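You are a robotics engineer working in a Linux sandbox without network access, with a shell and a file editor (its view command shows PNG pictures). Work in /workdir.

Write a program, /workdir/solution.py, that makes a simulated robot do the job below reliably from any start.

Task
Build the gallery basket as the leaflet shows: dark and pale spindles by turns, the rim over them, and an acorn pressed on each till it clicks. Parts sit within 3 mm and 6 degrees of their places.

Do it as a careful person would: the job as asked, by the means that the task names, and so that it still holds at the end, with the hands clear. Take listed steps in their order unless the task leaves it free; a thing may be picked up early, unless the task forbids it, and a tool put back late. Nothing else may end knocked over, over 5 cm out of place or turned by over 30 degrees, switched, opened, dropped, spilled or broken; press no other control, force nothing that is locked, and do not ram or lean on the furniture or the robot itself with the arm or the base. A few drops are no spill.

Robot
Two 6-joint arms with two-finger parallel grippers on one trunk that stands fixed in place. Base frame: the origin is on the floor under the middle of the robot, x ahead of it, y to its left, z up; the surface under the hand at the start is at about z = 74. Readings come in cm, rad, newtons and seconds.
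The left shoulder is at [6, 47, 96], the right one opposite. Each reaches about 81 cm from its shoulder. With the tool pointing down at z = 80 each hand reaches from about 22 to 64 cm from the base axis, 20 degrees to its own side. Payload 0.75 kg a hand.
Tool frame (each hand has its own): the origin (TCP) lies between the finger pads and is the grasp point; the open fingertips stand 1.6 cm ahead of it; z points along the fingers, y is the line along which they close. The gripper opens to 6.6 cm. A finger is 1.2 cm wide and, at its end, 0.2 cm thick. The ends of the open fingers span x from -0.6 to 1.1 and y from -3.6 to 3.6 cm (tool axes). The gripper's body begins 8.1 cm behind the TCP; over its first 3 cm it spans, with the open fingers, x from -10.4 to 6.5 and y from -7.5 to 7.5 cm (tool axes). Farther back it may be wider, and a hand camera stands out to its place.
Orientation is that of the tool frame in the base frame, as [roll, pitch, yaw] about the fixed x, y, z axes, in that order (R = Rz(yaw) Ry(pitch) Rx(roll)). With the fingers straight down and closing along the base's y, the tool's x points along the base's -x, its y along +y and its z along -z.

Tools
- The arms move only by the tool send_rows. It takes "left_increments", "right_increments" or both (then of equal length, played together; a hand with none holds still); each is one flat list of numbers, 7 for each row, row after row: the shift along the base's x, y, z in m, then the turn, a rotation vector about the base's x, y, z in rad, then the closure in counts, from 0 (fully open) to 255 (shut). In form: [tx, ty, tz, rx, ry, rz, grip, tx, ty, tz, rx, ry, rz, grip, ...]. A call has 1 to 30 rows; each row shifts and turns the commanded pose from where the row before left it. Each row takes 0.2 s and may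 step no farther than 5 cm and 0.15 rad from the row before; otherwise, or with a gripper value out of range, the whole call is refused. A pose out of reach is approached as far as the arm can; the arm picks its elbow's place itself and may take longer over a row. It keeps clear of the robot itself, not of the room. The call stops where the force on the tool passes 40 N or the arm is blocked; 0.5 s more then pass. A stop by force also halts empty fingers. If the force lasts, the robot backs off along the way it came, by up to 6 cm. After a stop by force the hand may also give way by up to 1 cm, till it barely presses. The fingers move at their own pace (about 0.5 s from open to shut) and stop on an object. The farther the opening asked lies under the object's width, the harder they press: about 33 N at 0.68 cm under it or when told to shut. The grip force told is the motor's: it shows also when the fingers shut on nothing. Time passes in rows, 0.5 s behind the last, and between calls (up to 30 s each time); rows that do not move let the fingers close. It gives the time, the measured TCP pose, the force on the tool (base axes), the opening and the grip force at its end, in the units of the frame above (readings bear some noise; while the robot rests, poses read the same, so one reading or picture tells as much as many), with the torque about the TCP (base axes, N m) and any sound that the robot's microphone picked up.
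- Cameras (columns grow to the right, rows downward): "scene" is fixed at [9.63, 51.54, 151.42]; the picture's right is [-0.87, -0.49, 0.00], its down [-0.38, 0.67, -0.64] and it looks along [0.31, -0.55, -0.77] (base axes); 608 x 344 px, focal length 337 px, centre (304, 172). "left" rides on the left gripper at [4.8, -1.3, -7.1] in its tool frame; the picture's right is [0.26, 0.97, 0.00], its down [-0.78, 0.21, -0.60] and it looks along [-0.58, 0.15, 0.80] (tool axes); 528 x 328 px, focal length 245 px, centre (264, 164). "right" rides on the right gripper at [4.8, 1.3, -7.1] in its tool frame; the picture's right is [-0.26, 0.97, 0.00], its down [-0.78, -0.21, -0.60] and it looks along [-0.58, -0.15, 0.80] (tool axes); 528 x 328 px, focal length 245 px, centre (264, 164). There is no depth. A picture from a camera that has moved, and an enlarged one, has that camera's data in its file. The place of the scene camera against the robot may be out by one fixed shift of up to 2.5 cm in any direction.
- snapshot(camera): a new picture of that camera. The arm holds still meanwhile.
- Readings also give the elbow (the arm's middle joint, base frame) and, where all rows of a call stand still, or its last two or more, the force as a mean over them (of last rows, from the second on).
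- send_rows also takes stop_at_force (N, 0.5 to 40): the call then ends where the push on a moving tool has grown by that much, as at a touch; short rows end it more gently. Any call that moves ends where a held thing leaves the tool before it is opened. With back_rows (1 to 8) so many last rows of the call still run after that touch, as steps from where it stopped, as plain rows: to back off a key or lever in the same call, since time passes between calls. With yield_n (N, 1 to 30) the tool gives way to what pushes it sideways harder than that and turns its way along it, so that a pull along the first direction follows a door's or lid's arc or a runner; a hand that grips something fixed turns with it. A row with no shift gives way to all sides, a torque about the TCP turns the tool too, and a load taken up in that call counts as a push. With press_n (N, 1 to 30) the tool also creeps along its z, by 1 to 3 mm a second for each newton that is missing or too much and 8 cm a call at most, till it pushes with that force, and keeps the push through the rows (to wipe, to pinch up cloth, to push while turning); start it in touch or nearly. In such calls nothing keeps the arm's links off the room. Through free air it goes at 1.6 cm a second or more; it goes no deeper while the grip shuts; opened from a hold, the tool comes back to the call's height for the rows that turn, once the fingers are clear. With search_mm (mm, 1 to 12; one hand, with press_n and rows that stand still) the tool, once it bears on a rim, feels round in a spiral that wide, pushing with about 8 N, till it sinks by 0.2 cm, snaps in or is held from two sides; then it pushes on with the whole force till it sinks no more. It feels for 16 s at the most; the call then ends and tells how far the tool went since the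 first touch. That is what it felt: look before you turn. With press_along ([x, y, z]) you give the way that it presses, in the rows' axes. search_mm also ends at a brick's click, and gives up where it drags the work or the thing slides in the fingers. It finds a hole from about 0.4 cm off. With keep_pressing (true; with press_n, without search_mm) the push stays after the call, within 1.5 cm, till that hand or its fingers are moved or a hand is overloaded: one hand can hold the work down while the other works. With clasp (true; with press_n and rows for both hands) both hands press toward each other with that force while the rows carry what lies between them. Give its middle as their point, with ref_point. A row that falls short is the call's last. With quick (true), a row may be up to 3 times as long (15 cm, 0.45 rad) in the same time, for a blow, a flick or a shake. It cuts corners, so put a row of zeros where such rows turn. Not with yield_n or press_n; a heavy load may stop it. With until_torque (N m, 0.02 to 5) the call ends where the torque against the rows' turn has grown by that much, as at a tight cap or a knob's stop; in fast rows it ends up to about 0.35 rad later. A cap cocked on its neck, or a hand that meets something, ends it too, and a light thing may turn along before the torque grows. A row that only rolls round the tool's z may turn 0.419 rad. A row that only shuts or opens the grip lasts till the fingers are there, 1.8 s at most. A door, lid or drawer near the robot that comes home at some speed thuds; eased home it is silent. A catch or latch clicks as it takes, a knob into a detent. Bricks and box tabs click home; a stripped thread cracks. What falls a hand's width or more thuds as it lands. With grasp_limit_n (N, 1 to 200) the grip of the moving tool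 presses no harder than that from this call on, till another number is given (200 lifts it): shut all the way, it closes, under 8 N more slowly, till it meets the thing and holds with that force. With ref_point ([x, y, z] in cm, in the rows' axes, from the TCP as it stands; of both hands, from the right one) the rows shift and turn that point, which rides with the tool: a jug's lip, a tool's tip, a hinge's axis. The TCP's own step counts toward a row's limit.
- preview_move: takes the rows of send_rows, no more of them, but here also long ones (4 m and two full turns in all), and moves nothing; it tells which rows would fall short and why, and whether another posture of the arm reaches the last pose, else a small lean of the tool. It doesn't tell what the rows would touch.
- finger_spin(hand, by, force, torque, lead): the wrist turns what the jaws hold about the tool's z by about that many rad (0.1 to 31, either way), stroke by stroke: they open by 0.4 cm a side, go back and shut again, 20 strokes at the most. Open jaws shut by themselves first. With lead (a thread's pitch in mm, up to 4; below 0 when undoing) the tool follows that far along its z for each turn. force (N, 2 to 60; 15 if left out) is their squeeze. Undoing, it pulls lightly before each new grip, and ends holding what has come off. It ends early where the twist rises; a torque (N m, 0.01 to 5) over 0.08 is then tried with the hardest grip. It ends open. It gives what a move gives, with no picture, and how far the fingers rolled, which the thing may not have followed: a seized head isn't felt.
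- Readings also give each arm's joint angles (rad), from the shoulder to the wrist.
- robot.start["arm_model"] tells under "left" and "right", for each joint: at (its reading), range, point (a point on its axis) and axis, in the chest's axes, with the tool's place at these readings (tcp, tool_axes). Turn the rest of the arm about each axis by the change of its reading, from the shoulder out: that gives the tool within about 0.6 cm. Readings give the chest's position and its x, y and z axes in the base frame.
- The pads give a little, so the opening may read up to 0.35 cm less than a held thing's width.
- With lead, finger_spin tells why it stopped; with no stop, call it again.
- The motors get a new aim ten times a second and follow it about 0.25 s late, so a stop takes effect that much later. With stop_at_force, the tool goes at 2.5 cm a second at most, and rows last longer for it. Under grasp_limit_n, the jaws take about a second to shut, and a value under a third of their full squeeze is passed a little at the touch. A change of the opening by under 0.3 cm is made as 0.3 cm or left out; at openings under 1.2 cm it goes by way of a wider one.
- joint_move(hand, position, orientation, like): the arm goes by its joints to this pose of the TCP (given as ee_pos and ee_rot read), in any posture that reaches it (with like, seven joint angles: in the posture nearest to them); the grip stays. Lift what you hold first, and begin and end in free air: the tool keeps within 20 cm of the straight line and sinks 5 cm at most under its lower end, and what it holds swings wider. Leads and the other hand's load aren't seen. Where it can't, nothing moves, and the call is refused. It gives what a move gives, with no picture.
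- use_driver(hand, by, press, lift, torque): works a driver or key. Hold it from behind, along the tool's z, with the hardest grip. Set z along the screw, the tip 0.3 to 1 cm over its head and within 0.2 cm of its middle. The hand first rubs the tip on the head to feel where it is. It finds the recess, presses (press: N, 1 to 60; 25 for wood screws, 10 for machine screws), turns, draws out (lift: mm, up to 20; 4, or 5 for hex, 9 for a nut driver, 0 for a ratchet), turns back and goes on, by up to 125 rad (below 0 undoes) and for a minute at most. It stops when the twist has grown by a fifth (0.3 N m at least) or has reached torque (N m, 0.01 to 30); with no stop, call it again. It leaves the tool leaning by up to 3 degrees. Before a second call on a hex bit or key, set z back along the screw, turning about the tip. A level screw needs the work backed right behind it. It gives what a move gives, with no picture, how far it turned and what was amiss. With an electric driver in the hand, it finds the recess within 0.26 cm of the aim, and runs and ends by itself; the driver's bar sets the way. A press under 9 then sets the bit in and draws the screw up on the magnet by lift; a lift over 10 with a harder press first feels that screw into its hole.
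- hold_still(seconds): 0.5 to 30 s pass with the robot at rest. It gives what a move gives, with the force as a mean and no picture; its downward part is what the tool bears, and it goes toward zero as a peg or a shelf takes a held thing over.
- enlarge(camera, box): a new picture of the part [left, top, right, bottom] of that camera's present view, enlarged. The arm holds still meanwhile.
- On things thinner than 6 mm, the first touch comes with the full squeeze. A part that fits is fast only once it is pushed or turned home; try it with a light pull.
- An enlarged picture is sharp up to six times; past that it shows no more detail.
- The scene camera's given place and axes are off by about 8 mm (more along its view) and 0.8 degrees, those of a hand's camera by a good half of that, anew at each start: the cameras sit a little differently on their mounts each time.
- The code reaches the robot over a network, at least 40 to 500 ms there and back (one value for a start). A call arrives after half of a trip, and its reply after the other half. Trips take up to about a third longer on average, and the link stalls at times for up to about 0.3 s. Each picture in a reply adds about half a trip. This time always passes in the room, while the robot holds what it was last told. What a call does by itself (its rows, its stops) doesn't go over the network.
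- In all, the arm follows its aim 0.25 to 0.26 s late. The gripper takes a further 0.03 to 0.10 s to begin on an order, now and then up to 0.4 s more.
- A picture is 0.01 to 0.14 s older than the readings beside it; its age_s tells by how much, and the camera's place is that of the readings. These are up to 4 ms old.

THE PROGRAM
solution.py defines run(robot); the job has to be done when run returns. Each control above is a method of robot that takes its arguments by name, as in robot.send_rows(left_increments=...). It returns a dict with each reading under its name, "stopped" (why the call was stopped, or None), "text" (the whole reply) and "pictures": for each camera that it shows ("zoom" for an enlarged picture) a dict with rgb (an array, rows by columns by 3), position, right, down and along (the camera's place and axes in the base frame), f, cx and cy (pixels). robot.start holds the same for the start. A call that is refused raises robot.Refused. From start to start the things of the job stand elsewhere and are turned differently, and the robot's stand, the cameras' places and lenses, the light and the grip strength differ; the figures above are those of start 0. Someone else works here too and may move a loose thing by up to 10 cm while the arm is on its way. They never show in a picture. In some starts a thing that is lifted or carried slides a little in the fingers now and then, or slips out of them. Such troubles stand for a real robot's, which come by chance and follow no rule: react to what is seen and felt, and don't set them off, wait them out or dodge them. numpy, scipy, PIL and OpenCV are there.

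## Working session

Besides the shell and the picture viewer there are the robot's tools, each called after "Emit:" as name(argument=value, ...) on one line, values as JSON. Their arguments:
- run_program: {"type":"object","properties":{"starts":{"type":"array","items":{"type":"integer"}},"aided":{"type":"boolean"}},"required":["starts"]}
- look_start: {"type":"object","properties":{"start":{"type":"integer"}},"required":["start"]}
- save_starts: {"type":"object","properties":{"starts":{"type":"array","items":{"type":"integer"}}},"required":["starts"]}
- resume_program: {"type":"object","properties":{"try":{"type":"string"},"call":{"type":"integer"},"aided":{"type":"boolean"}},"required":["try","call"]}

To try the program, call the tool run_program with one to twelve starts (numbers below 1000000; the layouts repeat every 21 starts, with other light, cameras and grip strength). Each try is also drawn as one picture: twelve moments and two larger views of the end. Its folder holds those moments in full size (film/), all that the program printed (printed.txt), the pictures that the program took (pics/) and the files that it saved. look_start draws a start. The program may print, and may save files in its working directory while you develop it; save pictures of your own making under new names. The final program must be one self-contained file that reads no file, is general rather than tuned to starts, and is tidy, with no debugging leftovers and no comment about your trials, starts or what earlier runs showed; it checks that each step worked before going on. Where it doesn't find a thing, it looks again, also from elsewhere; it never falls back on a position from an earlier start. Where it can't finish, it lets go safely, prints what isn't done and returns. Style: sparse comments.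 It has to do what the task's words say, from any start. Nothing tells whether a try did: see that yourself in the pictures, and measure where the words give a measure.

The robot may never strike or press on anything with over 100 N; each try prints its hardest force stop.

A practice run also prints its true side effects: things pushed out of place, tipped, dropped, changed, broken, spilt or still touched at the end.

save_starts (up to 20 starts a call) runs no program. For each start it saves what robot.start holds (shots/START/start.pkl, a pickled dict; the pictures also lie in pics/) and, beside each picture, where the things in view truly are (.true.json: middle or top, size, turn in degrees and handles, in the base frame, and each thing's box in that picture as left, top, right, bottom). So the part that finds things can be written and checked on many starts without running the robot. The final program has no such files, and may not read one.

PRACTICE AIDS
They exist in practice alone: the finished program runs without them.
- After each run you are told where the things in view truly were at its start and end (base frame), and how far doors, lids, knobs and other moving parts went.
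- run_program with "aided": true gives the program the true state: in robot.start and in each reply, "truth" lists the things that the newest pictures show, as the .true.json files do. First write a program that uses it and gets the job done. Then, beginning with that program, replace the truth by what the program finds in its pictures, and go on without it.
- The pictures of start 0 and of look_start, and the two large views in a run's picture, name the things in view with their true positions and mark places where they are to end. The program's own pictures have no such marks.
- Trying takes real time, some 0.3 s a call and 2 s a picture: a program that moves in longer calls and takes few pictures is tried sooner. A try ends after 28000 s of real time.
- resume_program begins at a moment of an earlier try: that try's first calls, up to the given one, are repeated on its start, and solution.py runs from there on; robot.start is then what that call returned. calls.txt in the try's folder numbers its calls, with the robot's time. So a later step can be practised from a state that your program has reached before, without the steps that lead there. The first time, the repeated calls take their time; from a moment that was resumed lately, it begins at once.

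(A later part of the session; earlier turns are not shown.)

```bash
cd /workdir && cat src/10_geometry.py src/30_arm.py
```

```text
"""Builds the gallery basket with two soft arms and their hand cameras. Lengths are in cm."""
from itertools import product

import cv2
import numpy as np
from scipy import ndimage
from scipy.spatial.transform import Rotation

TABLE = 74.0
X, Y, UP = np.eye(3)

DISH_TOP, DISH_R, DISH_FLOOR, RECESS_R, HOLE_CIRCLE = 1.8, 9.2, 0.9, 6.55, 7.75
RIM_TOP, RIM_IN, RIM_OUT = 1.2, 6.55, 8.95
RACK_TOP, TENON, COLLAR, PEG = 2.0, 1.1, 7.4, 2.1
TIP = np.array([0.25, 0.0, 1.6])


class Trouble(Exception):
    """A step did not work out."""


# Poses are 4 x 4 matrices; a twist is a shift followed by a rotation vector.

def rot(v):
    return cv2.Rodrigues(np.array(v, float))[0]


def rotvec(R):
    return Rotation.from_matrix(R).as_rotvec()


def pose(p=(0, 0, 0), R=np.eye(3)):
    T = np.eye(4)
    T[:3, :3], T[:3, 3] = R, p
    return T


def inv(T):
    return pose(-T[:3, 3] @ T[:3, :3], T[:3, :3].T)


def apply(T, P):
    return np.asarray(P, float) @ T[:3, :3].T + T[:3, 3]


def nudge(T, twist):
    return pose(T[:3, 3] + twist[:3], rot(twist[3:]) @ T[:3, :3])


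def between(A, B):
    return np.r_[B[:3, 3] - A[:3, 3], rotvec(B[:3, :3] @ A[:3, :3].T)]


def shifted(T, d):
    return pose(T[:3, 3] + d, T[:3, :3])


def on_table(x, y, yaw=0.0, height=0.0):
    return pose((x, y, TABLE + height), rot(UP * yaw))


def lying(point, yaw, height, droop=0.0):
    """The pose of a part on its side that has the point on its axis at this height above its foot."""
    return pose(point, rot(UP * yaw) @ rot(Y * (np.pi / 2 + droop))) @ pose(-UP * height)


def unit(v):
    return v / (np.linalg.norm(v, axis=-1, keepdims=True) + 1e-12)


def heading(v):
    return np.arctan2(v[1], v[0])


def toward(angle):
    return np.array([np.cos(angle), np.sin(angle), 0.0])


def wrap(angle, period=2 * np.pi):
    return (angle + period / 2) % period - period / 2


def gap(a, b):
    return np.linalg.norm(np.asarray(a)[..., :2] - np.asarray(b)[..., :2], axis=-1)


def turn_onto(a, b):
    axis = np.cross(a, b)
    return rot(unit(axis) * np.arctan2(np.linalg.norm(axis), a @ b))


def circle(r, z, n):
    a = np.arange(n) * 2 * np.pi / n
    return np.c_[r * np.cos(a), r * np.sin(a), np.full(n, z)]


def hand_axes(azimuth, tilt):
    """Fingers down, leaning by tilt toward azimuth; the camera is on the side behind."""
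    return rot(UP * azimuth) @ rot(-Y * tilt) @ np.diag([-1.0, 1.0, -1.0])


def tip_pose(tip, R):
    return pose(np.asarray(tip, float) - R @ TIP, R)


def read_pose(reply, side):
    return pose(reply[side + "_ee_pos"], Rotation.from_euler("xyz", reply[side + "_ee_rot"]).as_matrix())


def camera_pose(picture):
    axes = np.array([picture["right"], picture["down"], picture["along"]], float).T
    return pose(picture["position"], Rotation.from_matrix(axes).as_matrix())


class Chain:
    """Kinematics in the joints waist, shoulder, elbow, forearm roll, wrist pitch, wrist roll."""

    FLANGE = np.array([[0.0, 0.0, 1.0], [0.0, 1.0, 0.0], [-1.0, 0.0, 0.0]])

    def __init__(self, start, side):
        model, used = start["arm_model"][side], [0, 1, 3, 4, 5, 6]
        points, chest = np.array(model["point"])[used], np.array(start["chest position"], float)
        self.shoulder = chest + points[1]
        self.upper, self.fore, self.hand = (np.linalg.norm(a - b) for a, b in (
            (points[2], points[1]), (points[4], points[2]), (np.array(model["tcp"]), points[4])))
        axes = Rotation.from_matrix(np.array(model["tool_axes"]).T).as_matrix()
        q = self.ik(pose(chest + model["tcp"], axes), np.zeros(6))
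        self.limits = np.array(model["range"])[used]
        self.limits[1:3] += (q - np.array(model["at"])[used])[1:3, None]

    def fk(self, q, full=False):
        waist = rot(UP * q[0])
        fore = waist @ rot(Y * (q[1] + q[2] - np.pi / 2))
        rolled = fore @ rot(X * q[3])
        R = rolled @ rot(Y * q[4]) @ rot(X * q[5]) @ self.FLANGE
        elbow = self.shoulder + self.upper * (waist[:, 0] * np.sin(q[1]) + UP * np.cos(q[1]))
        wrist = elbow + self.fore * fore[:, 0]
        T = pose(wrist + self.hand * R[:, 2], R)
        if not full:
            return T
        axes = np.array([UP, waist[:, 1], waist[:, 1], fore[:, 0], rolled[:, 1], R[:, 2]])
        return T, axes, np.array([self.shoulder, self.shoulder, elbow, wrist, wrist, wrist])

    def jacobian(self, q, point):
        _, axes, points = self.fk(q, True)
        return np.vstack([np.cross(axes, point - points).T, axes.T])

    def ik(self, T, near):
        d = T[:3, 3] - self.hand * T[:3, 2] - self.shoulder
        reach = np.linalg.norm(d)
        bend = np.arccos(np.clip((reach ** 2 - self.upper ** 2 - self.fore ** 2) / (2 * self.upper * self.fore), -1, 1))
        lean = np.arctan2(np.hypot(d[0], d[1]), d[2]) - np.arctan2(
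            self.fore * np.sin(bend), self.upper + self.fore * np.cos(bend))
        W = (rot(UP * heading(d)) @ rot(Y * (lean + bend - np.pi / 2))).T @ T[:3, :3] @ self.FLANGE.T
        rolls = np.array([np.arctan2(W[1, 0], -W[2, 0]), np.arctan2(W[0, 1], W[0, 2])])
        pitch = np.arccos(np.clip(W[0, 0], -1, 1))
        if abs(wrap(rolls[0] - near[3])) > 2.4:
            rolls, pitch = rolls + np.pi, -pitch
        rolls = near[[3, 5]] + wrap(rolls - near[[3, 5]])
        return np.array([heading(d), lean, bend, rolls[0], pitch, rolls[1]])

    def comfort(self, q):
        """How far (rad) a posture is from joint limits, a stretched elbow and a straight wrist."""
        return min((q - self.limits[:, 0]).min(), (self.limits[:, 1] - q).min(), 3 * (self.limits[1, 1] - 0.04 - q[1]),
                   q[2] - 0.25, q[4] - 0.15, 1.75 - abs(q[3]))


OPEN = 6.6
PLATFORM_FRONT, PLATFORM_TOP = 17.0, 83.0

# Doubt about an arm's errors: joint zeros, sag of four joints, base shift, camera shift and camera turn.
ERROR_SPREAD = np.r_[0.03, 0.02, 0.02, 0.03, 0.03, 0.05, 0.005, 0.005, 0.006, 0.006, 0.1, 0.1, 0.3,
                     0.4, 0.4, 0.9, 0.007, 0.007, 0.007]
JOINT_PLAY = np.array([0.004, 0.014, 0.01, 0.003, 0.005, 0.003])
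JOINT_STIFFNESS = np.array([4300, 26000, 22000, 1000, 3700, 1000])  # N cm per rad


def hand_points(opening):
    """Points on the hand's hull in the tool frame."""
    points = []
    for z in np.arange(1.6, -6.7, -0.8):
        x0, x1, y0, y1 = (np.interp(-z, -FINGER[:, 0], FINGER[:, k]) for k in (1, 2, 3, 4))
        points += [(x, side * (opening / 2 + y), z) for x in np.linspace(x0, x1, 3) for y in (y0, y1) for side in (1, -1)]
    points += [(x, y, z) for x in (-2.5, 0, 2.5) for y in np.linspace(-7.6, 7.6, 11) for z in (-8, -11)]
    points += [(x, y, z) for x, z in ((4.2, -8), (5.6, -7.1), (6.6, -8.5)) for y in (-3, -1, 1, 3)]
    points += [(x, y, z) for x, z in ((-4.5, -11), (-6.5, -10.8), (-8.7, -9.5), (-10.8, -11.8)) for y in (-4, -2, 0, 2, 4)]
    return np.vstack([points] + [circle(4.0, z, 10) for z in (-14, -18, -22)])


OPEN_HAND = hand_points(OPEN)


def closure(width):
    return int(round(255 * np.clip(1 - width / OPEN, 0, 1)))


class Arm:
    """One arm. Poses given to it are true poses; it corrects them for its estimated errors."""

    def __init__(self, robot, side):
        self.robot, self.side, self.reply = robot, side, robot.start
        self.sign = 1 if side == "left" else -1
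        self.chain = Chain(robot.start, side)
        self.base = self.chain.shoulder
        self.mount = inv(read_pose(robot.start, side)) @ camera_pose(robot.start["pictures"][side])
        self.lens = robot.start["pictures"][side]
        self.errors = np.zeros(len(ERROR_SPREAD))
        self.q = self.chain.ik(read_pose(robot.start, side), np.zeros(6))
        self.aim, self.slack, self.grip, self.casts = self.q.copy(), JOINT_PLAY / 2, 0, []
        self.load, self.hold, self.width, self.parked = None, None, 0.0, False
        self.clicks = self.knocks = 0

    def sag(self, q):
        T, axes, points = self.chain.fk(q, True)
        lever = (axes * np.cross(T[:3, 3] - 10 * T[:3, 2] - points, -UP)).sum(1)
        return lever[1:5] / (50, 30, 10, 10)

    def bent(self, q):
        return self.errors[:6] + np.r_[0, self.errors[6:10] * self.sag(q), 0]

    def tool(self, q=None):
        q = self.q if q is None else q
        return shifted(self.chain.fk(q + self.bent(q)), self.errors[10:13])

    def tip(self):
        return apply(self.tool(), TIP)

    def burden(self):
        return apply(self.hold, self.load.hull()) if self.load else None

    def true_mount(self):
        return self.mount @ pose(self.errors[13:16], rot(self.errors[16:19]))

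    def camera(self, q):
        """The camera's pose and how it changes with the errors."""
        tool = self.tool(q)
        T = tool @ self.true_mount()
        J = self.chain.jacobian(q + self.bent(q), T[:3, 3] - self.errors[10:13])
        return T, np.hstack([J, J[:, 1:5] * self.sag(q), np.eye(6)[:, :3], np.kron(np.eye(2), (tool @ self.mount)[:3, :3])])

    def solve(self, T, near=None):
        q = self.chain.ik(shifted(T, -self.errors[10:13]), self.q if near is None else near)
        return q - self.bent(q)

    def posture(self, T):
        return self.solve(T, np.zeros(6))

    def comfort(self, T):
        """Positive where a pose is within easy reach and off the robot's platform."""
        q = self.posture(T)
        hull = apply(self.chain.fk(q), OPEN_HAND)
        off = np.maximum(hull[:, 0] - PLATFORM_FRONT, hull[:, 2] - PLATFORM_TOP).min()
        return min(self.chain.comfort(q), 0.12 * (off - 1.5))

    def outward(self, p):
        return heading(np.asarray(p)[:2] - self.base[:2])

    @property
    def opening(self):
        return self.reply[self.side + "_grip_width"]

    @property
    def force(self):
        return np.array(self.reply.get(self.side + "_mean force", self.reply[self.side + "_wrist_force"]))

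    def play(self, aims, rest=0, **options):
        """Sends the command through these postures."""
        rows, before = [], self.chain.fk(self.aim)
        for aim in aims:
            after = self.chain.fk(aim)
            d = between(before, after)
            n = int(max(np.linalg.norm(d[:3]) / 4.9, np.linalg.norm(d[3:]) / 0.149)) + 1
            rows += [[*(d[:3] / (100 * n)), *(d[3:] / n), self.grip]] * n
            before = after
        rows += [[0] * 6 + [self.grip]] * rest
        goal = aims[-1] if len(aims) else self.aim
        for first in range(0, len(rows), 30):
            increments = [float(v) for row in rows[first:first + 30] for v in row]
            self.reply = self.robot.send_rows(**{self.side + "_increments": increments}, **options)
            heard = str(self.reply.get("heard"))
            self.clicks += heard.count("snap") + heard.count("click") - heard.count("pop")
            self.knocks += "force" in str(self.reply["stopped"])
            short = any("out of reach" in key for key in self.reply)
            if self.reply["stopped"] or short:
                break
        q = self.chain.ik(read_pose(self.reply, self.side), self.q if self.reply["stopped"] else goal)
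        if self.reply["stopped"] or short:
            goal = q + short * np.sign(q - self.q) * self.play_band(q) / 2
        self.slack = np.clip(self.slack - (goal - self.aim) + (q - self.q), 0, self.play_band(q))
        self.q, self.aim, self.parked = q, goal.copy(), False
        if self.reply["stopped"] or short:
            raise Trouble("the %s arm did not get through: %s" % (self.side, self.reply["stopped"] or "out of reach"))

    def play_band(self, q):
        """How far each joint's command can reverse before friction lets the joint follow."""
        return JOINT_PLAY + np.eye(6)[1] * 0.022 * self.sag(q)[0]

    def follow(self, postures, **options):
        """Moves through postures, carrying the present lag along and taking up the joints' play."""
        start, slack, last, aims = self.q, self.slack, self.q, []
        for q in postures:
            moved = abs(q - last) > JOINT_PLAY / 4
            slack, last = np.where(moved, (q < last) * self.play_band(q), slack), np.where(moved, q, last)
            aims.append(self.aim + self.slack + q - start - slack)
            aims[-1][2] = max(aims[-1][2], 0.05)
        self.play(aims, **options)
        self.slack = np.where(np.ptp([start] + postures, axis=0) > 0.15, slack, self.slack)

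    def line(self, T, pace=3.0, **options):
        here = self.tool()
        d = between(here, T)
        n = int(max(np.linalg.norm(d[:3]) / pace, np.linalg.norm(d[3:]) / 0.12)) + 1
        postures = [self.q]
        for k in range(n):
            postures.append(self.solve(nudge(here, d * (k + 1) / n), postures[-1]))
        self.follow(postures[1:], **options)

    def rise(self, height, pace=3.0):
        self.line(shifted(self.tool(), UP * height), pace)

    def swing(self, q, **options):
        """Moves by the joints, easing in and out."""
        path = [self.chain.fk(self.q + (q - self.q) * u) for u in np.linspace(0, 1, 9)]
        steps = abs(np.array([between(a, b) for a, b in zip(path, path[1:])]))
        n = int(1.25 * 8 * max(np.linalg.norm(steps[:, :3], axis=1).max() / 4.5,
                               np.linalg.norm(steps[:, 3:], axis=1).max() / 0.14)) + 1
        speed = np.minimum(np.minimum(np.arange(n) + 0.7, n - np.arange(n) - 0.3), 2.0)
        self.follow([self.q + (q - self.q) * u for u in np.cumsum(speed) / speed.sum()], **options)

    def creep(self, twist, point, **options):
        """A small step of a point that rides with the tool, if need be without reversing the shoulder."""
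        here = self.tool()
        step = self.solve(nudge(here @ pose(point), twist) @ pose(-point)) - self.solve(here)
        if abs(step[1]) < 0.014 and abs(self.slack[1] - (step[1] < 0) * self.play_band(self.q)[1]) > 0.01:
            J = self.chain.jacobian(self.q + self.bent(self.q), apply(here, point) - self.errors[10:13])
            step = np.linalg.lstsq(J * (1, 0, 1, 1, 1, 1), twist, rcond=None)[0]
        self.follow([self.q + step], **options)
        if self.force[2] > 22:
            raise Trouble("the %s hand bears on something" % self.side)

    def settle(self, T, point=TIP, within=0.1, height=0.2, lean=0.025, tries=6):
        """Creeps onto a pose until a point that rides with the tool is in place."""
        for attempt in range(tries + 1):
            shift, turn = apply(T, point) - apply(self.tool(), point), between(self.tool(), T)[3:]
            level, upright = abs(shift[2]) < height, np.linalg.norm(turn) < lean
            good = np.hypot(*shift[:2]) < within and level and upright
            log('    settle', -shift, turn)
            if good or attempt == tries:
                return good
            if np.linalg.norm(shift) > 4:
                raise Trouble("the %s hand did not get to its place" % self.side)
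            self.creep(np.r_[shift * (0.8, 0.8, 0.9 * (not level)), turn * (0.3 if upright else 0.9)], point)

    def lower(self, T, point, give=0.5):
        """Comes down onto a pose in short steps, or until blocked; returns the height left."""
        goal, lag, lead = apply(T, point), 0.0, self.aim - self.q
        off = apply(self.tool(), point) - goal
        while off[2] > 0.08 and lag < give:
            aim = max(off[2] - min(0.3, give + 0.1 - lag), -0.1)
            self.creep(np.r_[-0.8 * off[:2], aim - off[2], 0, 0, 0], point, rest=1)
            off = apply(self.tool(), point) - goal
            lag = max(lag + off[2] - aim, 0)
            log('   lower', off, 'lag %.2f' % lag, 'F', self.force)
        if lag > 0.25:
            self.play([self.q + lead])
        return off[2]

    def push(self, force):
        """The change of the joints' command that presses the fingertips with this force."""
        return force @ self.chain.jacobian(self.q, self.tip())[:3] / JOINT_STIFFNESS

    def press(self, forces, slip, then=None):
        """Presses down with these forces in turn, till it clicks or the fingers slip; may then open to a width."""
        before, start, clicks = self.aim, self.tip(), self.clicks
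        taut, out, back = before + self.slack * (0, 0.8, 0.8, 0, 0, 0), toward(self.outward(start)), 0.0
        # A hand that sinks is drawn toward the shoulder, so the push leans away from it.
        way = self.tool()[:3, 2] * (0.35, 0.35, 0) - UP
        for force in forces:
            self.play([taut + self.push(force * way + 4 * back * out)], rest=2)
            log('  push', force, self.tip() - start, self.force, self.opening)
            back += (start - self.tip()) @ out
            if self.clicks != clicks or max(gap(self.tip(), start), start[2] - self.tip()[2]) > slip:
                break
        self.grip = closure(then) if then else self.grip
        self.play([before])

    def wiggle(self, force, radius):
        """Circles a little under a light push, by the two joints that have the least play."""
        before = self.aim
        swing = JOINT_PLAY[[0, 4]] / 2 + radius / np.array([gap(self.tip(), self.base), self.chain.hand + 5])
        turns = np.arange(12) * np.pi / 3
        self.play([before + self.push(-force * UP) + (swing[0] * np.cos(a), 0, 0, 0, -swing[1] * np.sin(a), 0) for a in turns] + [before])

    def fingers(self, width):
        self.grip = closure(width)
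        self.play([], rest=1)

    def look(self, around=None, margin=0.6):
        """A picture from the hand, enlarged to frame the given points."""
        box = None
        if around is not None:
            C = apply(inv(self.tool() @ self.true_mount()), around)
            size = np.array(self.lens["rgb"].shape[1::-1], float)
            uv = (self.lens["cx"], self.lens["cy"]) + self.lens["f"] * C[:, :2] / np.maximum(C[:, 2:], 1)
            scale = self.lens["f"] / max(C[:, 2].mean(), 1)
            low, high = np.clip(uv.min(0) - margin * scale, 0, size), np.clip(uv.max(0) + margin * scale, 0, size)
            half = size / 2 * max(((high - low) / size).max(), scale / 45, 0.2)
            middle = np.clip((low + high) / 2, half, size - half)
            if half[0] < 0.45 * size[0]:
                box = [int(round(v)) for v in (*(middle - half), *(middle + half))]
        if box:
            picture = self.robot.enlarge(camera=self.side, box=box)["pictures"]["zoom"]
        else:
            picture = self.robot.snapshot(camera=self.side)["pictures"][self.side]
        view = View(picture, self.tool() @ self.true_mount(), self.tool(), self.opening)
        if not box:
            tone = tones(view.rgb[::4, ::4]).reshape(-1, 3)
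            table = tone[likeness("table", tone) > 0.9]
            if len(table) > 1000:
                self.casts.append(np.median(table, 0) - TABLE_TONE)
        view.arm, view.q, view.cast = self, self.q, np.median(self.casts or [np.zeros(3)], 0)
        return view

    def viewpoint(self, target, R, distance, high=0.25):
        """The tool pose with these axes that shows the target above the fingertips."""
        mount = self.true_mount()
        return pose(target - R @ (mount[:3, 3] + distance * unit(mount[:3, 2] - high * mount[:3, 1])), R)


class Calibration:
    """Estimates both arms' errors from sightings of the dish and the rim on the table."""

    def __init__(self, arms):
        self.arms, self.sightings, self.places, self.cost = arms, [], [], 0.0

    def add(self, view, fit, place=None):
        """Takes in a sighting of a known place, else of a new one; returns that place."""
        turn = np.kron(np.eye(2), view.T[:3, :3].T)
        doubt = turn @ fit.doubt @ turn.T + np.diag([0.03] * 3 + [0.002] * 3) ** 2
        seen = (view.arm, view.q, inv(view.T) @ fit.T, np.linalg.cholesky(np.linalg.inv(doubt)).T)
        errors, places = [arm.errors for arm in self.arms], self.places
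        for where in ([] if place is None else [place]) + [len(places)]:
            self.places = places + [np.r_[fit.T[:2, 3], heading(fit.T[:3, 0])]] * (where == len(places))
            cost = self.solve(self.sightings + [seen + (where,)])
            if cost < self.cost + 45:
                self.sightings.append(seen + (where,))
                self.cost = cost
                return where
            for arm, old in zip(self.arms, errors):
                arm.errors = old
        self.places = places
        return place

    def solve(self, sightings):
        n = len(ERROR_SPREAD)
        for _ in range(4):
            size = 2 * n + 3 * len(self.places)
            rows = [np.eye(size)[:2 * n] / np.tile(ERROR_SPREAD, 2)[:, None]]
            misses = [-arm.errors / ERROR_SPREAD for arm in self.arms]
            for arm, q, relative, weight, place in sightings:
                camera, J = arm.camera(q)
                seen, (x, y, yaw) = camera @ relative, self.places[place]
                yaw = heading(seen[:3, 0]) + wrap(yaw - heading(seen[:3, 0]), np.pi / 4)
                J[:3] += np.cross(J[3:].T, seen[:3, 3] - camera[:3, 3]).T
                row, first = np.zeros((6, size)), n * self.arms.index(arm)
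                row[:, first:first + n] = J
                row[[0, 1, 5], 2 * n + 3 * place + np.arange(3)] = -1
                weight = weight @ np.kron(np.eye(2), camera[:3, :3].T)
                rows.append(weight @ row)
                misses.append(weight @ between(seen, on_table(x, y, yaw)))
            A, b = np.vstack(rows), np.concatenate(misses)
            step = np.linalg.solve(A.T @ A + 1e-9 * np.eye(size), A.T @ b)
            for k, arm in enumerate(self.arms):
                arm.errors = arm.errors + step[k * n:(k + 1) * n]
            self.places = [place + d for place, d in zip(self.places, step[2 * n:].reshape(-1, 3))]
        return ((A @ step - b) ** 2).sum()

    def where(self, place):
        return on_table(*self.places[place])
```

```bash
cd /workdir && cat src/35_room.py src/40_hands.py exp/dev.py
```

```text
def posts_at(P, radius, height):
    """Obstacles are upright cylinders: x, y, radius and top."""
    P = np.atleast_2d(P)
    return np.c_[P[:, :2], np.full(len(P), radius), np.broadcast_to(TABLE + height, len(P))]


def clearances(points, posts, most=5.0):
    """Each point's distance from the nearest post."""
    flat = points.reshape(-1, 3)
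    low, high, span = flat.min(0) - most, flat.max(0) + most, posts[:, 2:3]
    posts = posts[((posts[:, :2] + span > low[:2]) & (posts[:, :2] - span < high[:2])).all(1) & (posts[:, 3] > low[2])]
    beside = np.hypot(points[..., :1] - posts[:, 0], points[..., 1:2] - posts[:, 1]) - posts[:, 2]
    over = points[..., 2:] - posts[:, 3]
    return np.where(np.minimum(beside, over) > 0, np.hypot(beside, over), np.maximum(beside, over)).min(-1, initial=most)


def pinch(point, R, depth):
    """The tool pose that has the point between its pads, this far behind the fingertips."""
    return tip_pose(point + R[:, 2] * depth, R)


def spins(n):
    return [pose(R=rot(UP * k * 2 * np.pi / n)) for k in range(n)]


class Part:
    """A part of the basket; its frame has the origin at its foot and z along its axis."""

    def __init__(self, kind, T):
        self.kind, self.T, self.seat, self.snags, self.lost = kind, T, None, 0, False
        self.profile = {"acorn": ACORN, "dish": DISH, "rim": RIM}.get(kind, SPINDLE)
        self.length, self.radius = self.profile[:, 1].max(), self.profile[:, 0].max()
        self.round, self.tenon = kind in ("dish", "rim"), (TENON + 0.1) * (self.profile is SPINDLE)
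        self.spins, self.holes, self.failed = spins(8 if self.round else 36), list(range(8)), []

    @property
    def upright(self):
        return self.T[2, 2] > 0.9

    @property
    def middle(self):
        return apply(self.T, UP * self.length * 0.42)

    def hull(self):
        if self.round:
            return circle(self.radius, 0.0, 32)
        return np.linspace(0, self.length, int(self.length) + 2)[:, None] * UP

    def posts(self):
        if self.round:
            ring = apply(self.T, circle(self.radius - 1.25, self.length, 32))
            ring = posts_at(ring, 1.3, ring[:, 2] - TABLE)
            return np.vstack([ring, posts_at(self.T[:3, 3], 7.0, DISH_FLOOR)]) if self.kind == "dish" else ring
        P = apply(self.T, self.hull())
        if self.kind != "acorn" and self.upright:
            return np.vstack([posts_at(P[5], 0.85, P[0, 2] + COLLAR - TABLE), posts_at(P[-1], 0.4, P[-1, 2] - TABLE)])
        return posts_at(P, 0.95, P[:, 2] - TABLE + 0.9 * (not self.upright))

    def grips(self, rough=False):
        """Tool poses in the part's frame, each with the width between the fingers; rough ones take an acorn askew."""
        if self.round:
            wall = toward(np.pi / 8) * HOLE_CIRCLE + UP * 0.6
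            return [(pinch(wall, hand_axes(np.pi / 8 + side, 0), 0.35), RIM_OUT - RIM_IN) for side in (np.pi / 2, -np.pi / 2)]
        height, width = (0.8, 1.88) if self.kind == "acorn" else (8.5, 0.78)
        if self.upright:
            return [(pinch(UP * height, hand_axes(0, lean), 0.47 - 0.3 * abs(lean) if self.kind == "acorn" else 0.8), width)
                    for lean in np.arange(-0.2, 0.71, 0.1)]
        grips = [(pinch(UP * height, hand_axes(0, side * (np.pi / 2 - lean)), 0.3 if abs(lean) > 0.5 else 0.5), width)
                 for side in (1, -1) for lean in (0.9, 0.8, 0.7, 0.5, 0.25, 0, -0.25, -0.5, -0.7, -0.85)]
        if self.kind == "acorn":
            grips += [(pinch(UP * 1.21, np.array([side * Y, side * UP, X]).T, 0.4), self.length) for side in (1, -1)]
            grips += [(pinch(UP, rot(X * skew) @ hand_axes(0, side * np.pi / 2 + lean), 0.3), 2.05)
                      for skew in (-0.7, -0.35, 0.35, 0.7) for side in (1, -1) for lean in (-0.8, -0.7, 0.7, 0.8) if rough]
        return grips

    def edges(self, eye, step, low=-1.0, high=99.0):
        if self.round:
            return round_model(self.kind, self.holes if self.seat is None else ())(eye, step)
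        P, N = outline(self.profile, eye, step)
        keep = (P[:, 2] > low) & (P[:, 2] < high)
        return [(P[keep], N[keep], self.kind)]

    def fit(self, views, T, spread, reach, pivot=None, axes=np.eye(3), **span):
        """Fits the part from the guess T, turning it about a point of its own."""
        pivot = UP * self.length * 0.42 if pivot is None else pivot
        fit = Fit(views, lambda eye, step: [(P - pivot, N, kind) for P, N, kind in self.edges(eye + pivot, step, **span)],
                  T @ pose(pivot), spread, reach, axes)
        fit.T = fit.T @ pose(-pivot)
        return fit

    def rest_fit(self, view, T, shift):
        """Fits the part where it stands or lies at rest."""
        if self.round:
            T = T if T[2, 3] > TABLE + 3 else pose(T[:3, 3], rot(UP * heading(T[:3, 0])))
            return self.fit([view], T, [shift, shift, 0.2, 0.01, 0.01, 0.05], shift)
        if T[2, 2] > 0.9:
            return self.fit([view], T, [shift, shift, 0.1, 0.02, 0.02, 1e-3], shift, low=self.tenon - 0.05)
        across = unit(np.cross(UP, T[:3, 2]))
        return self.fit([view], T, [shift, shift, 0.15, 1e-3, 0.05, 0.25], shift,
                        axes=np.array([T[:3, 2], across, np.cross(T[:3, 2], across)]).T)


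class Room:
    """The table's edges and what stands on it besides the parts of the basket."""

    def __init__(self, views, racks, parts):
        grid = table_grid(1.0)
        x, y = grid[..., 0], grid[..., 1]
        free = np.max([view.sees(grid, margin=0.3) * view.colour("table", grid) for view in views], 0) > 0.8
        self.front, self.left = x[free.mean(1) > 0.4].min(), y[:, free.mean(0) > 0.4].max()
        table = (x > self.front) & (y < self.left)
        height, known = np.zeros(x.shape), clearances(grid, np.vstack([part.posts() for part in parts])) < 1.5
        for rack in racks:
            along = unit(rack[-1] - rack[0])
            offset = abs((grid - rack.mean(0)) @ np.array([along, np.cross(UP, along)]).T) - (9.6, 2.2)
            height[offset.max(-1) < 0] = RACK_TOP
            known |= offset.max(-1) < 1.7
        other = ndimage.binary_opening(table & ~free & ~known, np.ones((2, 2)))
        # Leaflets are tent cards that lean back from their lower edge.
        paper = ndimage.binary_opening(other & (consensus(views, "paper", grid) > 0.4), np.ones((2, 5)))
        foot = np.where(ndimage.binary_propagation(paper, mask=ndimage.binary_opening(other, np.ones((4, 4)))), x, 99).min(0)
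        tent = (x >= foot) * np.minimum(1.75 * (x - ndimage.minimum_filter1d(foot, 7) + 1), 27)
        height = np.maximum(height, np.where(tent > 0, tent, other * (1 + 3 * ndimage.distance_transform_edt(other))))
        # Where another kit begins on the right, parts too small to be seen may lie about.
        foreign = other & (ndimage.distance_transform_edt(tent == 0) > 6) & (y < min(part.T[1, 3] for part in parts) - 8)
        height = np.maximum(height, 3.0 * (table & (y < y[foreign].max(initial=-99) + 2)))
        self.posts = posts_at(grid[height > 0], 0.7, height[height > 0])


BOLD = 0.4  # The share of the usual safety margins that is kept where there is no other way.
RANK_COST = 0.2
ASIDE = (0, 0.5, -0.5)  # Repeated looks at a thing come from these sides in turn.


class Bench:
    """What is known about the table, and how to look at, take and put down parts on it."""

    def __init__(self, robot):
        self.arms = self.left, self.right = Arm(robot, "left"), Arm(robot, "right")
        self.room = self.dish = self.astray = None
        self.parts = []

    @property
    def free(self):
        return [arm for arm in self.arms if not arm.load]

    def lose(self, part, message):
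        """Strikes a part off the map, so that it will be looked for."""
        part.lost, part.seat = True, part.seat if part.round else None
        if not part.round:
            self.parts.remove(part)
            self.astray = part.kind
        for arm in self.arms:
            if arm.load is part:
                arm.load = None
        raise Trouble(message % part.kind)

    def posts(self, *without):
        return np.vstack([self.room.posts] + [part.posts() for part in self.parts if part not in without])

    def leeway(self, T, posts, opening, load=None, care=1.0):
        """Room to spare round a hand at this pose; the farther from the fingertips, the more is kept back."""
        points = hand_points(opening)
        kept = np.clip(0.15 + 0.12 * (TIP[2] - points[:, 2]), 0, 1.1)
        if load is not None:
            points, kept = np.vstack([points, load]), np.r_[kept, np.full(len(load), 0.9)]
        points = apply(T, points)
        platform = np.maximum(points[:, 0] - PLATFORM_FRONT, points[:, 2] - PLATFORM_TOP)
        return (np.min([clearances(points, posts), platform, points[:, 2] - TABLE + 0.45 * care * (kept < 0.3)], 0)
                - kept * care).min()

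    def travel(self, arm, T, **options):
        """Goes to a pose by the joints, as high over things as is needed."""
        for other in self.arms:
            if other is not arm and not other.parked:
                self.park(other)
        self.cross(arm, T, **options)

    def cross(self, arm, T, **options):
        start, goal, up = arm.q, arm.posture(T), np.zeros(6)
        if self.room:
            posts, load = self.posts(arm.load), arm.burden()
            ends = [self.leeway(arm.tool(q), posts, arm.opening, load) for q in (start, goal)]
            shares = np.linspace(0, 1, 17)[1:-1]
            wanted = np.minimum(1.8, np.minimum(ends[0] + 12 * shares, ends[1] + 12 * (1 - shares)) - 0.3)
            while up[1] > -0.5 and not all(
                    self.leeway(arm.tool(start + up + (goal - start) * u), posts, arm.opening, load) > least
                    for u, least in zip(shares, wanted)):
                up[1] -= 0.04
        if up[1]:
            arm.swing(start + up)
            arm.swing(goal + up)
        arm.swing(goal, **options)

    def park(self, arm):
        self.cross(arm, pose(arm.base * (1, 1, 0) + (27, 0, TABLE + 35), hand_axes(0, 0)))
        arm.parked = True

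    def lookout(self, arm, target, distance, turn=0.0, tilt=-0.3, roll=0.0, lowest=16):
        """A pose near the one asked for from which the arm sees the target."""
        posts = self.posts(arm.load) if self.room else None
        for k in range(25):
            R = hand_axes(arm.outward(target) + turn * 0.97 ** k, tilt + 0.05 * k) @ rot(UP * roll)
            for more in range(0, 20, 2):
                T = arm.viewpoint(target, R, distance + more, 0.2)
                if T[2, 3] > TABLE + lowest and (posts is None or self.leeway(T, posts, OPEN, arm.burden()) > 2):
                    if arm.comfort(T) > 0.24:
                        return T
                    break
        return None

    def peer(self, target, distance, lowest=6, aside=0.0):
        """Brings the nearer hand's camera to look at a point, with nothing in between if it can."""
        posts, found = self.posts(), []
        for arm in self.free:
            for turn in (0, 0.6, -0.6, 1.2, -1.2):
                T = self.lookout(arm, target, distance, turn + aside, lowest=lowest) if gap(target, arm.base) < 78 else None
                if T is not None:
                    ray = unit((T @ arm.true_mount())[:3, 3] - target)
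                    hidden = clearances(target + ray * np.arange(4, 16)[:, None], posts).min() < 1.2
                    found.append((2 * hidden + 0.01 * gap(target, arm.base) + 0.1 * abs(turn) - ray[2], arm, T))
                    if not hidden:
                        break
        if not found:
            raise Trouble("a part lies out of reach")
        _, arm, T = min(found, key=lambda option: option[0])
        if arm.grip:
            arm.fingers(OPEN)
        self.travel(arm, T, rest=1)
        return arm

    def close_up(self, arm, part, T, margin):
        """A picture of a part that is about at T."""
        view = arm.look(None if part.round else apply(T, part.hull()), margin)
        view.dish = self.dish.middle
        return view

    def refit(self, part, view, shift):
        """Updates a resting part from a close picture."""
        fit = part.rest_fit(view, part.T, shift)
        log('  refit', part.kind, between(part.T, fit.T), 'share %.2f n %d' % (fit.share, fit.count))
        if fit.share < 0.5 or fit.count < 25:
            self.lose(part, "the %s part is not where it was")
        part.T = fit.T

    def examine(self, part):
        """Looks at an acorn or a fallen spindle from close by and finds how it lies."""
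        arm = self.peer(part.middle, 19, aside=ASIDE[part.snags // 2 % 3])
        view = self.close_up(arm, part, part.T, 3.0)
        patch = part.middle + np.dstack([*np.mgrid[-2.5:2.6:0.1, -2.5:2.6:0.1], np.zeros((51, 51))])
        blobs = peaks(ndimage.gaussian_filter(view.colour(part.kind, patch), 6), patch, 2.0, 0.35)
        if not blobs:
            self.lose(part, "the %s part is not where it was")
        if part.kind == "acorn":
            middle = min(blobs, key=lambda blob: gap(blob[0], part.middle))[0]
            guesses = [pose(middle - UP * 0.94)] + [lying(middle, yaw, 1.0, droop) for droop in (0, 0.25)
                                                    for yaw in np.arange(0, 6.28, np.pi / 6)]
        else:
            middle, yaw = apply(part.T, UP * part.length / 2), heading(part.T[:3, 2])
            guesses = [lying(middle + toward(yaw) * slide, yaw + turn, part.length / 2)
                       for turn in (0, np.pi) for slide in np.arange(-1.5, 1.6, 0.5)]
        fits = [part.rest_fit(view, T, 0.4) for T in guesses]
        log('  examine', np.array([fit.share for fit in fits]))
        part.T = max(fits, key=lambda fit: fit.share + 0.3 * min(fit.T[2, 2], 0)).T
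        self.refit(part, view, 0.4)

    def easiest(self, arm, T, grip, spins, posts, opening, care=1.0):
        """The cost and the tool pose of the easiest turn about its axis to grip a part that is at T."""
        options = []
        for spin in spins:
            tool = T @ spin @ grip
            if tool[2, 2] < -0.55 and abs(tool[2, 1]) < 0.4:
                q = arm.posture(tool)
                comfort = min(arm.comfort(shifted(tool, way)) for way in (0, UP * 3, unit(UP - tool[:3, 2]) * 4.5))
                if comfort > 0.08 * (care - 1):
                    options.append((1 + tool[2, 2] + 6 * tool[2, 1] ** 2 + 0.04 * abs(q[5]) + 0.1 * abs(q[3])
                                    + 1.5 * max(0.25 - comfort, 0) + 0.3 * max(0.9 - q[2], 0), tool))
        best = (np.inf, None)
        for cost, tool in sorted(options, key=lambda option: option[0]):
            if cost > best[0]:
                break
            leeway = self.leeway(tool, posts, opening, care=care)
            if leeway > 0 and cost + max(0.5 - leeway, 0) < best[0]:
                best = (cost + max(0.5 - leeway, 0), tool)
        return best

    def choose(self, arm, part, grip, goals, posts, opening, care):
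        """The cost, the tool pose and the goal that suit this grip best, the first goals being preferred."""
        best = (np.inf, None, None)
        for rank, goal in enumerate(goals):
            if RANK_COST * rank < best[0]:
                cost, tool = self.easiest(arm, goal, grip, part.spins, posts, opening, care)
                if cost + RANK_COST * rank < best[0]:
                    best = (cost + RANK_COST * rank, tool, goal)
        return best

    def plan(self, part, goals, care=1.0):
        """The easiest way to take a part to one of the poses that goals(arm) gives: arm, grip, width and goal."""
        posts, takes, best = self.posts(part), [], (4.0 if care == 1 else np.inf, None)
        for arm in self.free:
            if gap(part.T[:3, 3], arm.base) < 80:
                for grip, width in part.grips(care < 1 and part.snags > 2):
                    cost, tool = self.easiest(arm, part.T, grip, part.spins, posts, width + 1.4, care)
                    if tool is not None:
                        cost += 2 * sum(hand is arm and way @ tool[:3, 2] > 0.99 for hand, way in part.failed)
                        takes.append((cost, arm, tool, width))
        known = {}
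        for cost, arm, tool, width in sorted(takes, key=lambda take: take[0]):
            if cost > best[0]:
                break
            grip = inv(part.T) @ tool
            if arm not in known:
                known[arm] = goals(arm)
            more, _, goal = self.choose(arm, part, grip, known[arm], posts, width + 1.4, care)
            if cost + more < best[0]:
                best = (cost + more, (arm, grip, width, goal))
        log('plan', part.kind, part.T[:3, 3], part.T[:3, 2], 'cost %.2f' % best[0], best[1] and (best[1][0].side, (part.T @ best[1][1])[:3, 2], best[1][3][:3, 3]))
        return best[1]

    def straddle(self, arm, part, grip, width, near=False):
        """Brings the open fingers round a part, looking at it on the way."""
        def at(distance):
            T = part.T @ grip
            tips = apply(T, hand_points(width + 1.4))[:, 2].min() - TABLE
            return shifted(T, unit(UP - T[:3, 2]) * distance + UP * max(0.08 - tips, 0))

        def check(shift):
            self.refit(part, self.close_up(arm, part, part.T, 1.5), shift)
            if arm.comfort(at(0)) < -0.1:
                raise Trouble("a part lies out of reach")

        over = 2.0 if part.round or part.kind == "acorn" else 2.5
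        if not near:
            arm.fingers(min(width + 3.0, OPEN))
            self.travel(arm, at(over + 2.5), rest=1)
            arm.settle(at(over + 2.5), within=1.5, height=1.5, lean=0.15, tries=2)
            check(0.8)
        arm.line(at(over + 0.2), 1.0)
        arm.settle(at(over), within=0.25, height=0.4, lean=0.04)
        check(0.3)
        arm.fingers(width + 1.4)
        arm.line(at(0.8), 0.7)
        arm.settle(at(0.5), within=0.2, height=0.3, tries=2)
        arm.settle(at(0.03), within=0.15, height=0.13, tries=5)
        log('  at grip', between(at(0), arm.tool()))

    def take(self, arm, part, grip, width):
        """Picks a part up and checks by the fingers' opening that they hold it as meant."""
        part.failed.append((arm, (part.T @ grip)[:3, 2]))
        for attempt in range(3):
            self.straddle(arm, part, grip, width, attempt > 0)
            arm.grip = 255
            arm.play([], rest=4)
            log('  gripped', arm.opening)
            if -0.4 < arm.opening - width < 0.15:
                break
            arm.fingers(width + 1.4)
        else:
            raise Trouble("the fingers did not close on the part as expected")
        arm.load, arm.hold, arm.width, part.failed = part, inv(arm.tool()) @ part.T, arm.opening, []
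        arm.hold[1, 3] -= apply(arm.hold @ grip, TIP)[1]
        arm.rise(3.5, 0.6)

    def remoteness(self, p):
        return min(gap(p, arm.base) for arm in self.arms)

    def sweep(self, acorn):
        """Slides an acorn at the edge of one arm's reach toward the other arm, between open fingers; tells if it could."""
        posts, options = self.posts(acorn), []
        for arm, lean, turn, length in product(self.free, (0.6, 0.7, 0.8, 0.9), (0, 0.2, -0.2, 0.4, -0.4), (3, -3, 5, -5)):
            T = pinch(acorn.middle, hand_axes(arm.outward(acorn.middle) + turn, lean), 0.6)
            way = T[:3, 1] * length
            path = [shifted(T, UP * 0.15 + way * u) for u in (0, 0.5, 1)]
            comfort = min(arm.comfort(step) for step in path + [shifted(T, UP * 3)])
            gain = self.remoteness(acorn.middle) - self.remoteness(acorn.middle + way)
            if comfort > -0.07 and gain > 0 and clearances(acorn.middle + way, posts) > 2.5 \
                    and all(self.leeway(step, posts, 3.2, care=BOLD) > 0 for step in path):
                options.append((0.1 * gain + 3 * min(comfort, 0.15) - 0.3 * lean, arm, T, way))
        log('sweep', len(options))
        if options:
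            _, arm, T, way = max(options, key=lambda option: option[0])
            log('  sweep', arm.side, T[:3, 2], way, arm.comfort(T))
            self.straddle(arm, acorn, inv(acorn.T) @ T, 1.8)
            arm.line(shifted(arm.tool(), way), 0.4)
            arm.fingers(4.0)
            arm.rise(3.5, 0.7)
            acorn.T = shifted(acorn.T, 0.85 * way)
        return bool(options)

    def check_grip(self, arm):
        if arm.opening < 0.6 * arm.width - 0.1:
            self.lose(arm.load, "the %s part slipped out of the fingers")

    def feel(self, arm):
        """Finds how the part sits in the fingers now."""
        part = arm.load
        self.check_grip(arm)
        T, axes = arm.tool() @ arm.hold, arm.tool()[:3, :3]
        pivot = apply(inv(arm.hold), TIP - UP * 0.5)
        view, fits = self.close_up(arm, part, T, 2.0), []
        slips = [(0, turn) for turn in (0, 0.1, -0.1, 0.22, -0.22, 0.36, -0.36, 0.55, -0.55)]
        for slide, turn in slips + [(slide, turn) for slide in (-0.7, 0.5) for turn in (0, 0.15, -0.15) if part.round]:
            guess = nudge(T @ pose(pivot), np.r_[axes[:, 2] * slide, axes[:, 1] * turn]) @ pose(-pivot)
            fits.append(part.fit([view], guess, [0.2, 0.1, 0.2, 0.04, 0.1, 0.03], 0.6, pivot, axes))
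            if fits[-1].share > 0.75:
                break
        fit = max(fits, key=lambda fit: fit.share - 0.3 * np.linalg.norm(fit.T[:3, 2] - T[:3, 2]))
        log('  in hand', between(arm.hold, inv(arm.tool()) @ fit.T), 'shares', np.array([fit.share for fit in fits]), fit.count)
        if fit.share < 0.45:
            raise Trouble("the part in the fingers is not to be seen")
        arm.hold = inv(arm.tool()) @ fit.T

    def holding_at(self, arm, goal):
        """The tool pose nearest to the present one that has the held part at the goal, whatever its turn."""
        T = arm.tool() @ arm.hold
        R = turn_onto(T[:3, 2], goal[:3, 2]) @ T[:3, :3]
        if arm.load.round:
            R = rot(UP * wrap(heading(goal[:3, 0]) - heading(R[:, 0]), np.pi / 4)) @ R
        return pose(goal[:3, 3], R) @ inv(arm.hold)

    def carry(self, arm, goals, height):
        """Brings the held part to this height over the goal that suits the grip best; returns that goal, if any."""
        self.check_grip(arm)
        part, posts = arm.load, self.posts(arm.load)
        for care in (1.0, BOLD):
            _, tool, goal = self.choose(arm, part, inv(arm.hold), goals, posts, arm.width + 0.8, care)
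            if goal is not None:
                self.travel(arm, shifted(tool, UP * height), rest=1)
                self.check_grip(arm)
                return goal
        return None

    def release(self, arm, T):
        part, arm.load = arm.load, None
        part.T = T
        arm.fingers(arm.width + 1.3)
        arm.rise(3.5, 0.7)

    def set_down(self, arm, goals):
        """Sets the held part down in one of these poses that suits the grip; tells whether one did."""
        goal = self.carry(arm, goals, 2.5)
        if goal is not None:
            T = self.holding_at(arm, goal)
            arm.line(shifted(T, UP * 0.8), 0.7)
            arm.settle(shifted(T, UP * 0.6), within=0.3, tries=2)
            arm.lower(shifted(T, UP * 0.03), arm.hold[:3, 3], 0.3)
            self.release(arm, arm.tool() @ arm.hold)
        return goal is not None

    def enter(self, arm, aim, mouth):
        """Starts the held part into its place, which aim() finds; mouth is the height at which it first can touch."""
        clicks = arm.clicks
        for attempt in range(6):
            goal = aim()
            self.feel(arm)
            T, foot = self.holding_at(arm, goal), arm.hold[:3, 3]
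            if arm.comfort(T) < -0.12:
                raise Trouble("the part cannot be put in its place as it is held")
            # A blocked hand creeps away from the shoulder, so it starts a little short of the middle.
            inside = shifted(T, UP * (mouth - 0.6) - 0.07 * toward(arm.outward(T[:3, 3])))
            arm.line(shifted(inside, UP * 1.5), 0.7)
            arm.settle(shifted(inside, UP), foot, within=0.09)
            log('  hover', apply(arm.tool(), foot) - goal[:3, 3] - UP * mouth)
            left = arm.lower(inside, foot, 0.4)
            if left > 0.2:
                arm.wiggle(3, 0.2)
                log('   lower', apply(arm.tool(), foot) - apply(inside, foot), 'wiggled')
                left = arm.lower(inside, foot, 0.3)
            if left < 0.2 and gap(apply(arm.tool(), foot), goal[:3, 3]) < 0.5 or arm.clicks > clicks:
                log('  entered', attempt)
                return T, goal
            log('  missed')
            arm.rise(2.4, 0.7)
        raise Trouble("the part would not go into its place")


import pickle as _pickle, os as _os, time as _time, copy as _copy
np.set_printoptions(precision=2, suppress=True, linewidth=220)
_LOG = open('log.txt', 'w', buffering=1)
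def log(*a): print('[%d]' % (_BASE[0] + len(_REC)), *a, file=_LOG)
_REC = []
class Recorder:
    def __init__(self, robot):
        self._r = robot; self.start = robot.start; self.Refused = robot.Refused; self.truth = robot.start.get('truth')
    def __getattr__(self, name):
        def call(**kw):
            if len(_REC) > 2400: raise OverflowError('call cap')
            r = getattr(self._r, name)(**kw)
            slim = {k: v for k, v in r.items() if k != 'pictures'}
            slim['pictures'] = {c: {k: (cv2.imencode('.png', v)[1] if k == 'rgb' else v) for k, v in p.items()} for c, p in r.get('pictures', {}).items()}
            _REC.append((name, kw, slim)); self.truth = r.get('truth', self.truth)
            if r.get('stopped'): log('STOP', r['stopped'])
            for k, v in r.items():
                if not (k.startswith(('left_', 'right_', 'chest', 'left joints', 'right joints')) or k in ('time', 'text', 'pictures', 'stopped', 'taken', 'truth') or 'times;' in k or k.startswith('stop')): log('SOUND', k, v)
            return r
        return call
def save_rec(robot): _pickle.dump((robot.start, _REC, _BASE[0]), open('rec.pkl', 'wb'))

class _Pick(_pickle.Pickler):
    def persistent_id(self, o):
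        if isinstance(o, type) and o.__name__ in globals() and globals()[o.__name__] is o and o.__module__ == __name__: return o.__name__
        if isinstance(o, Recorder): return '@robot'
class _Unpick(_pickle.Unpickler):
    def persistent_load(self, i): return self.robot if i == '@robot' else globals()[i]
_BASE = [0]
RUN, CK, STEPS = None, 0, 999
def prepare(robot, job):
    if RUN:
        job = restore(robot, RUN, CK)
        job.robot = robot
        job.__dict__.setdefault('surveys', 1)
        job.__dict__.setdefault('astray', None)
        for a in job.arms: a.__dict__.setdefault("clicks", 0); a.__dict__.setdefault("knocks", 0)
        job.right.clicks += job.unclicked() * ("clicked" in job.right.__dict__)
        for p in job.parts:
            for k, v in Part(p.kind, p.T).__dict__.items(): p.__dict__.setdefault(k, v)
    _JOB[:] = [robot, job]
    return job
_JOB = []
_run = run
def run(robot):
    import traceback
    if RUN: Job.__init__ = lambda self, robot: None
    try: _run(robot)
    except Exception as e:
        log(traceback.format_exc()); print('CRASH', repr(e))
    finally:
        save_rec(_JOB[0]); _pickle.dump([a.errors for a in _JOB[1].arms], open('errors.pkl', 'wb'))
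        print('seated', [len(_JOB[1].seated(k)) for k, _ in ORDER], 'unclicked', _JOB[1].unclicked(), 'setbacks', open('log.txt').read().count('SETBACK'))
def checkpoint(job):
    global STEPS
    STEPS -= 1; tag = 't=%.0f' % max(a.reply['time'] for a in job.arms)
    n = _BASE[0] + len(_REC)
    with open('ck_%d.pkl' % n, 'wb') as f: _Pick(f).dump(job)
    log('checkpoint', n, tag)
    return STEPS <= 0
def restore(robot, run, n):
    u = _Unpick(open(_os.path.join('/workdir/runs', run, 'ck_%d.pkl' % n), 'rb')); u.robot = robot
    _BASE[0] = n
    return u.load()
```

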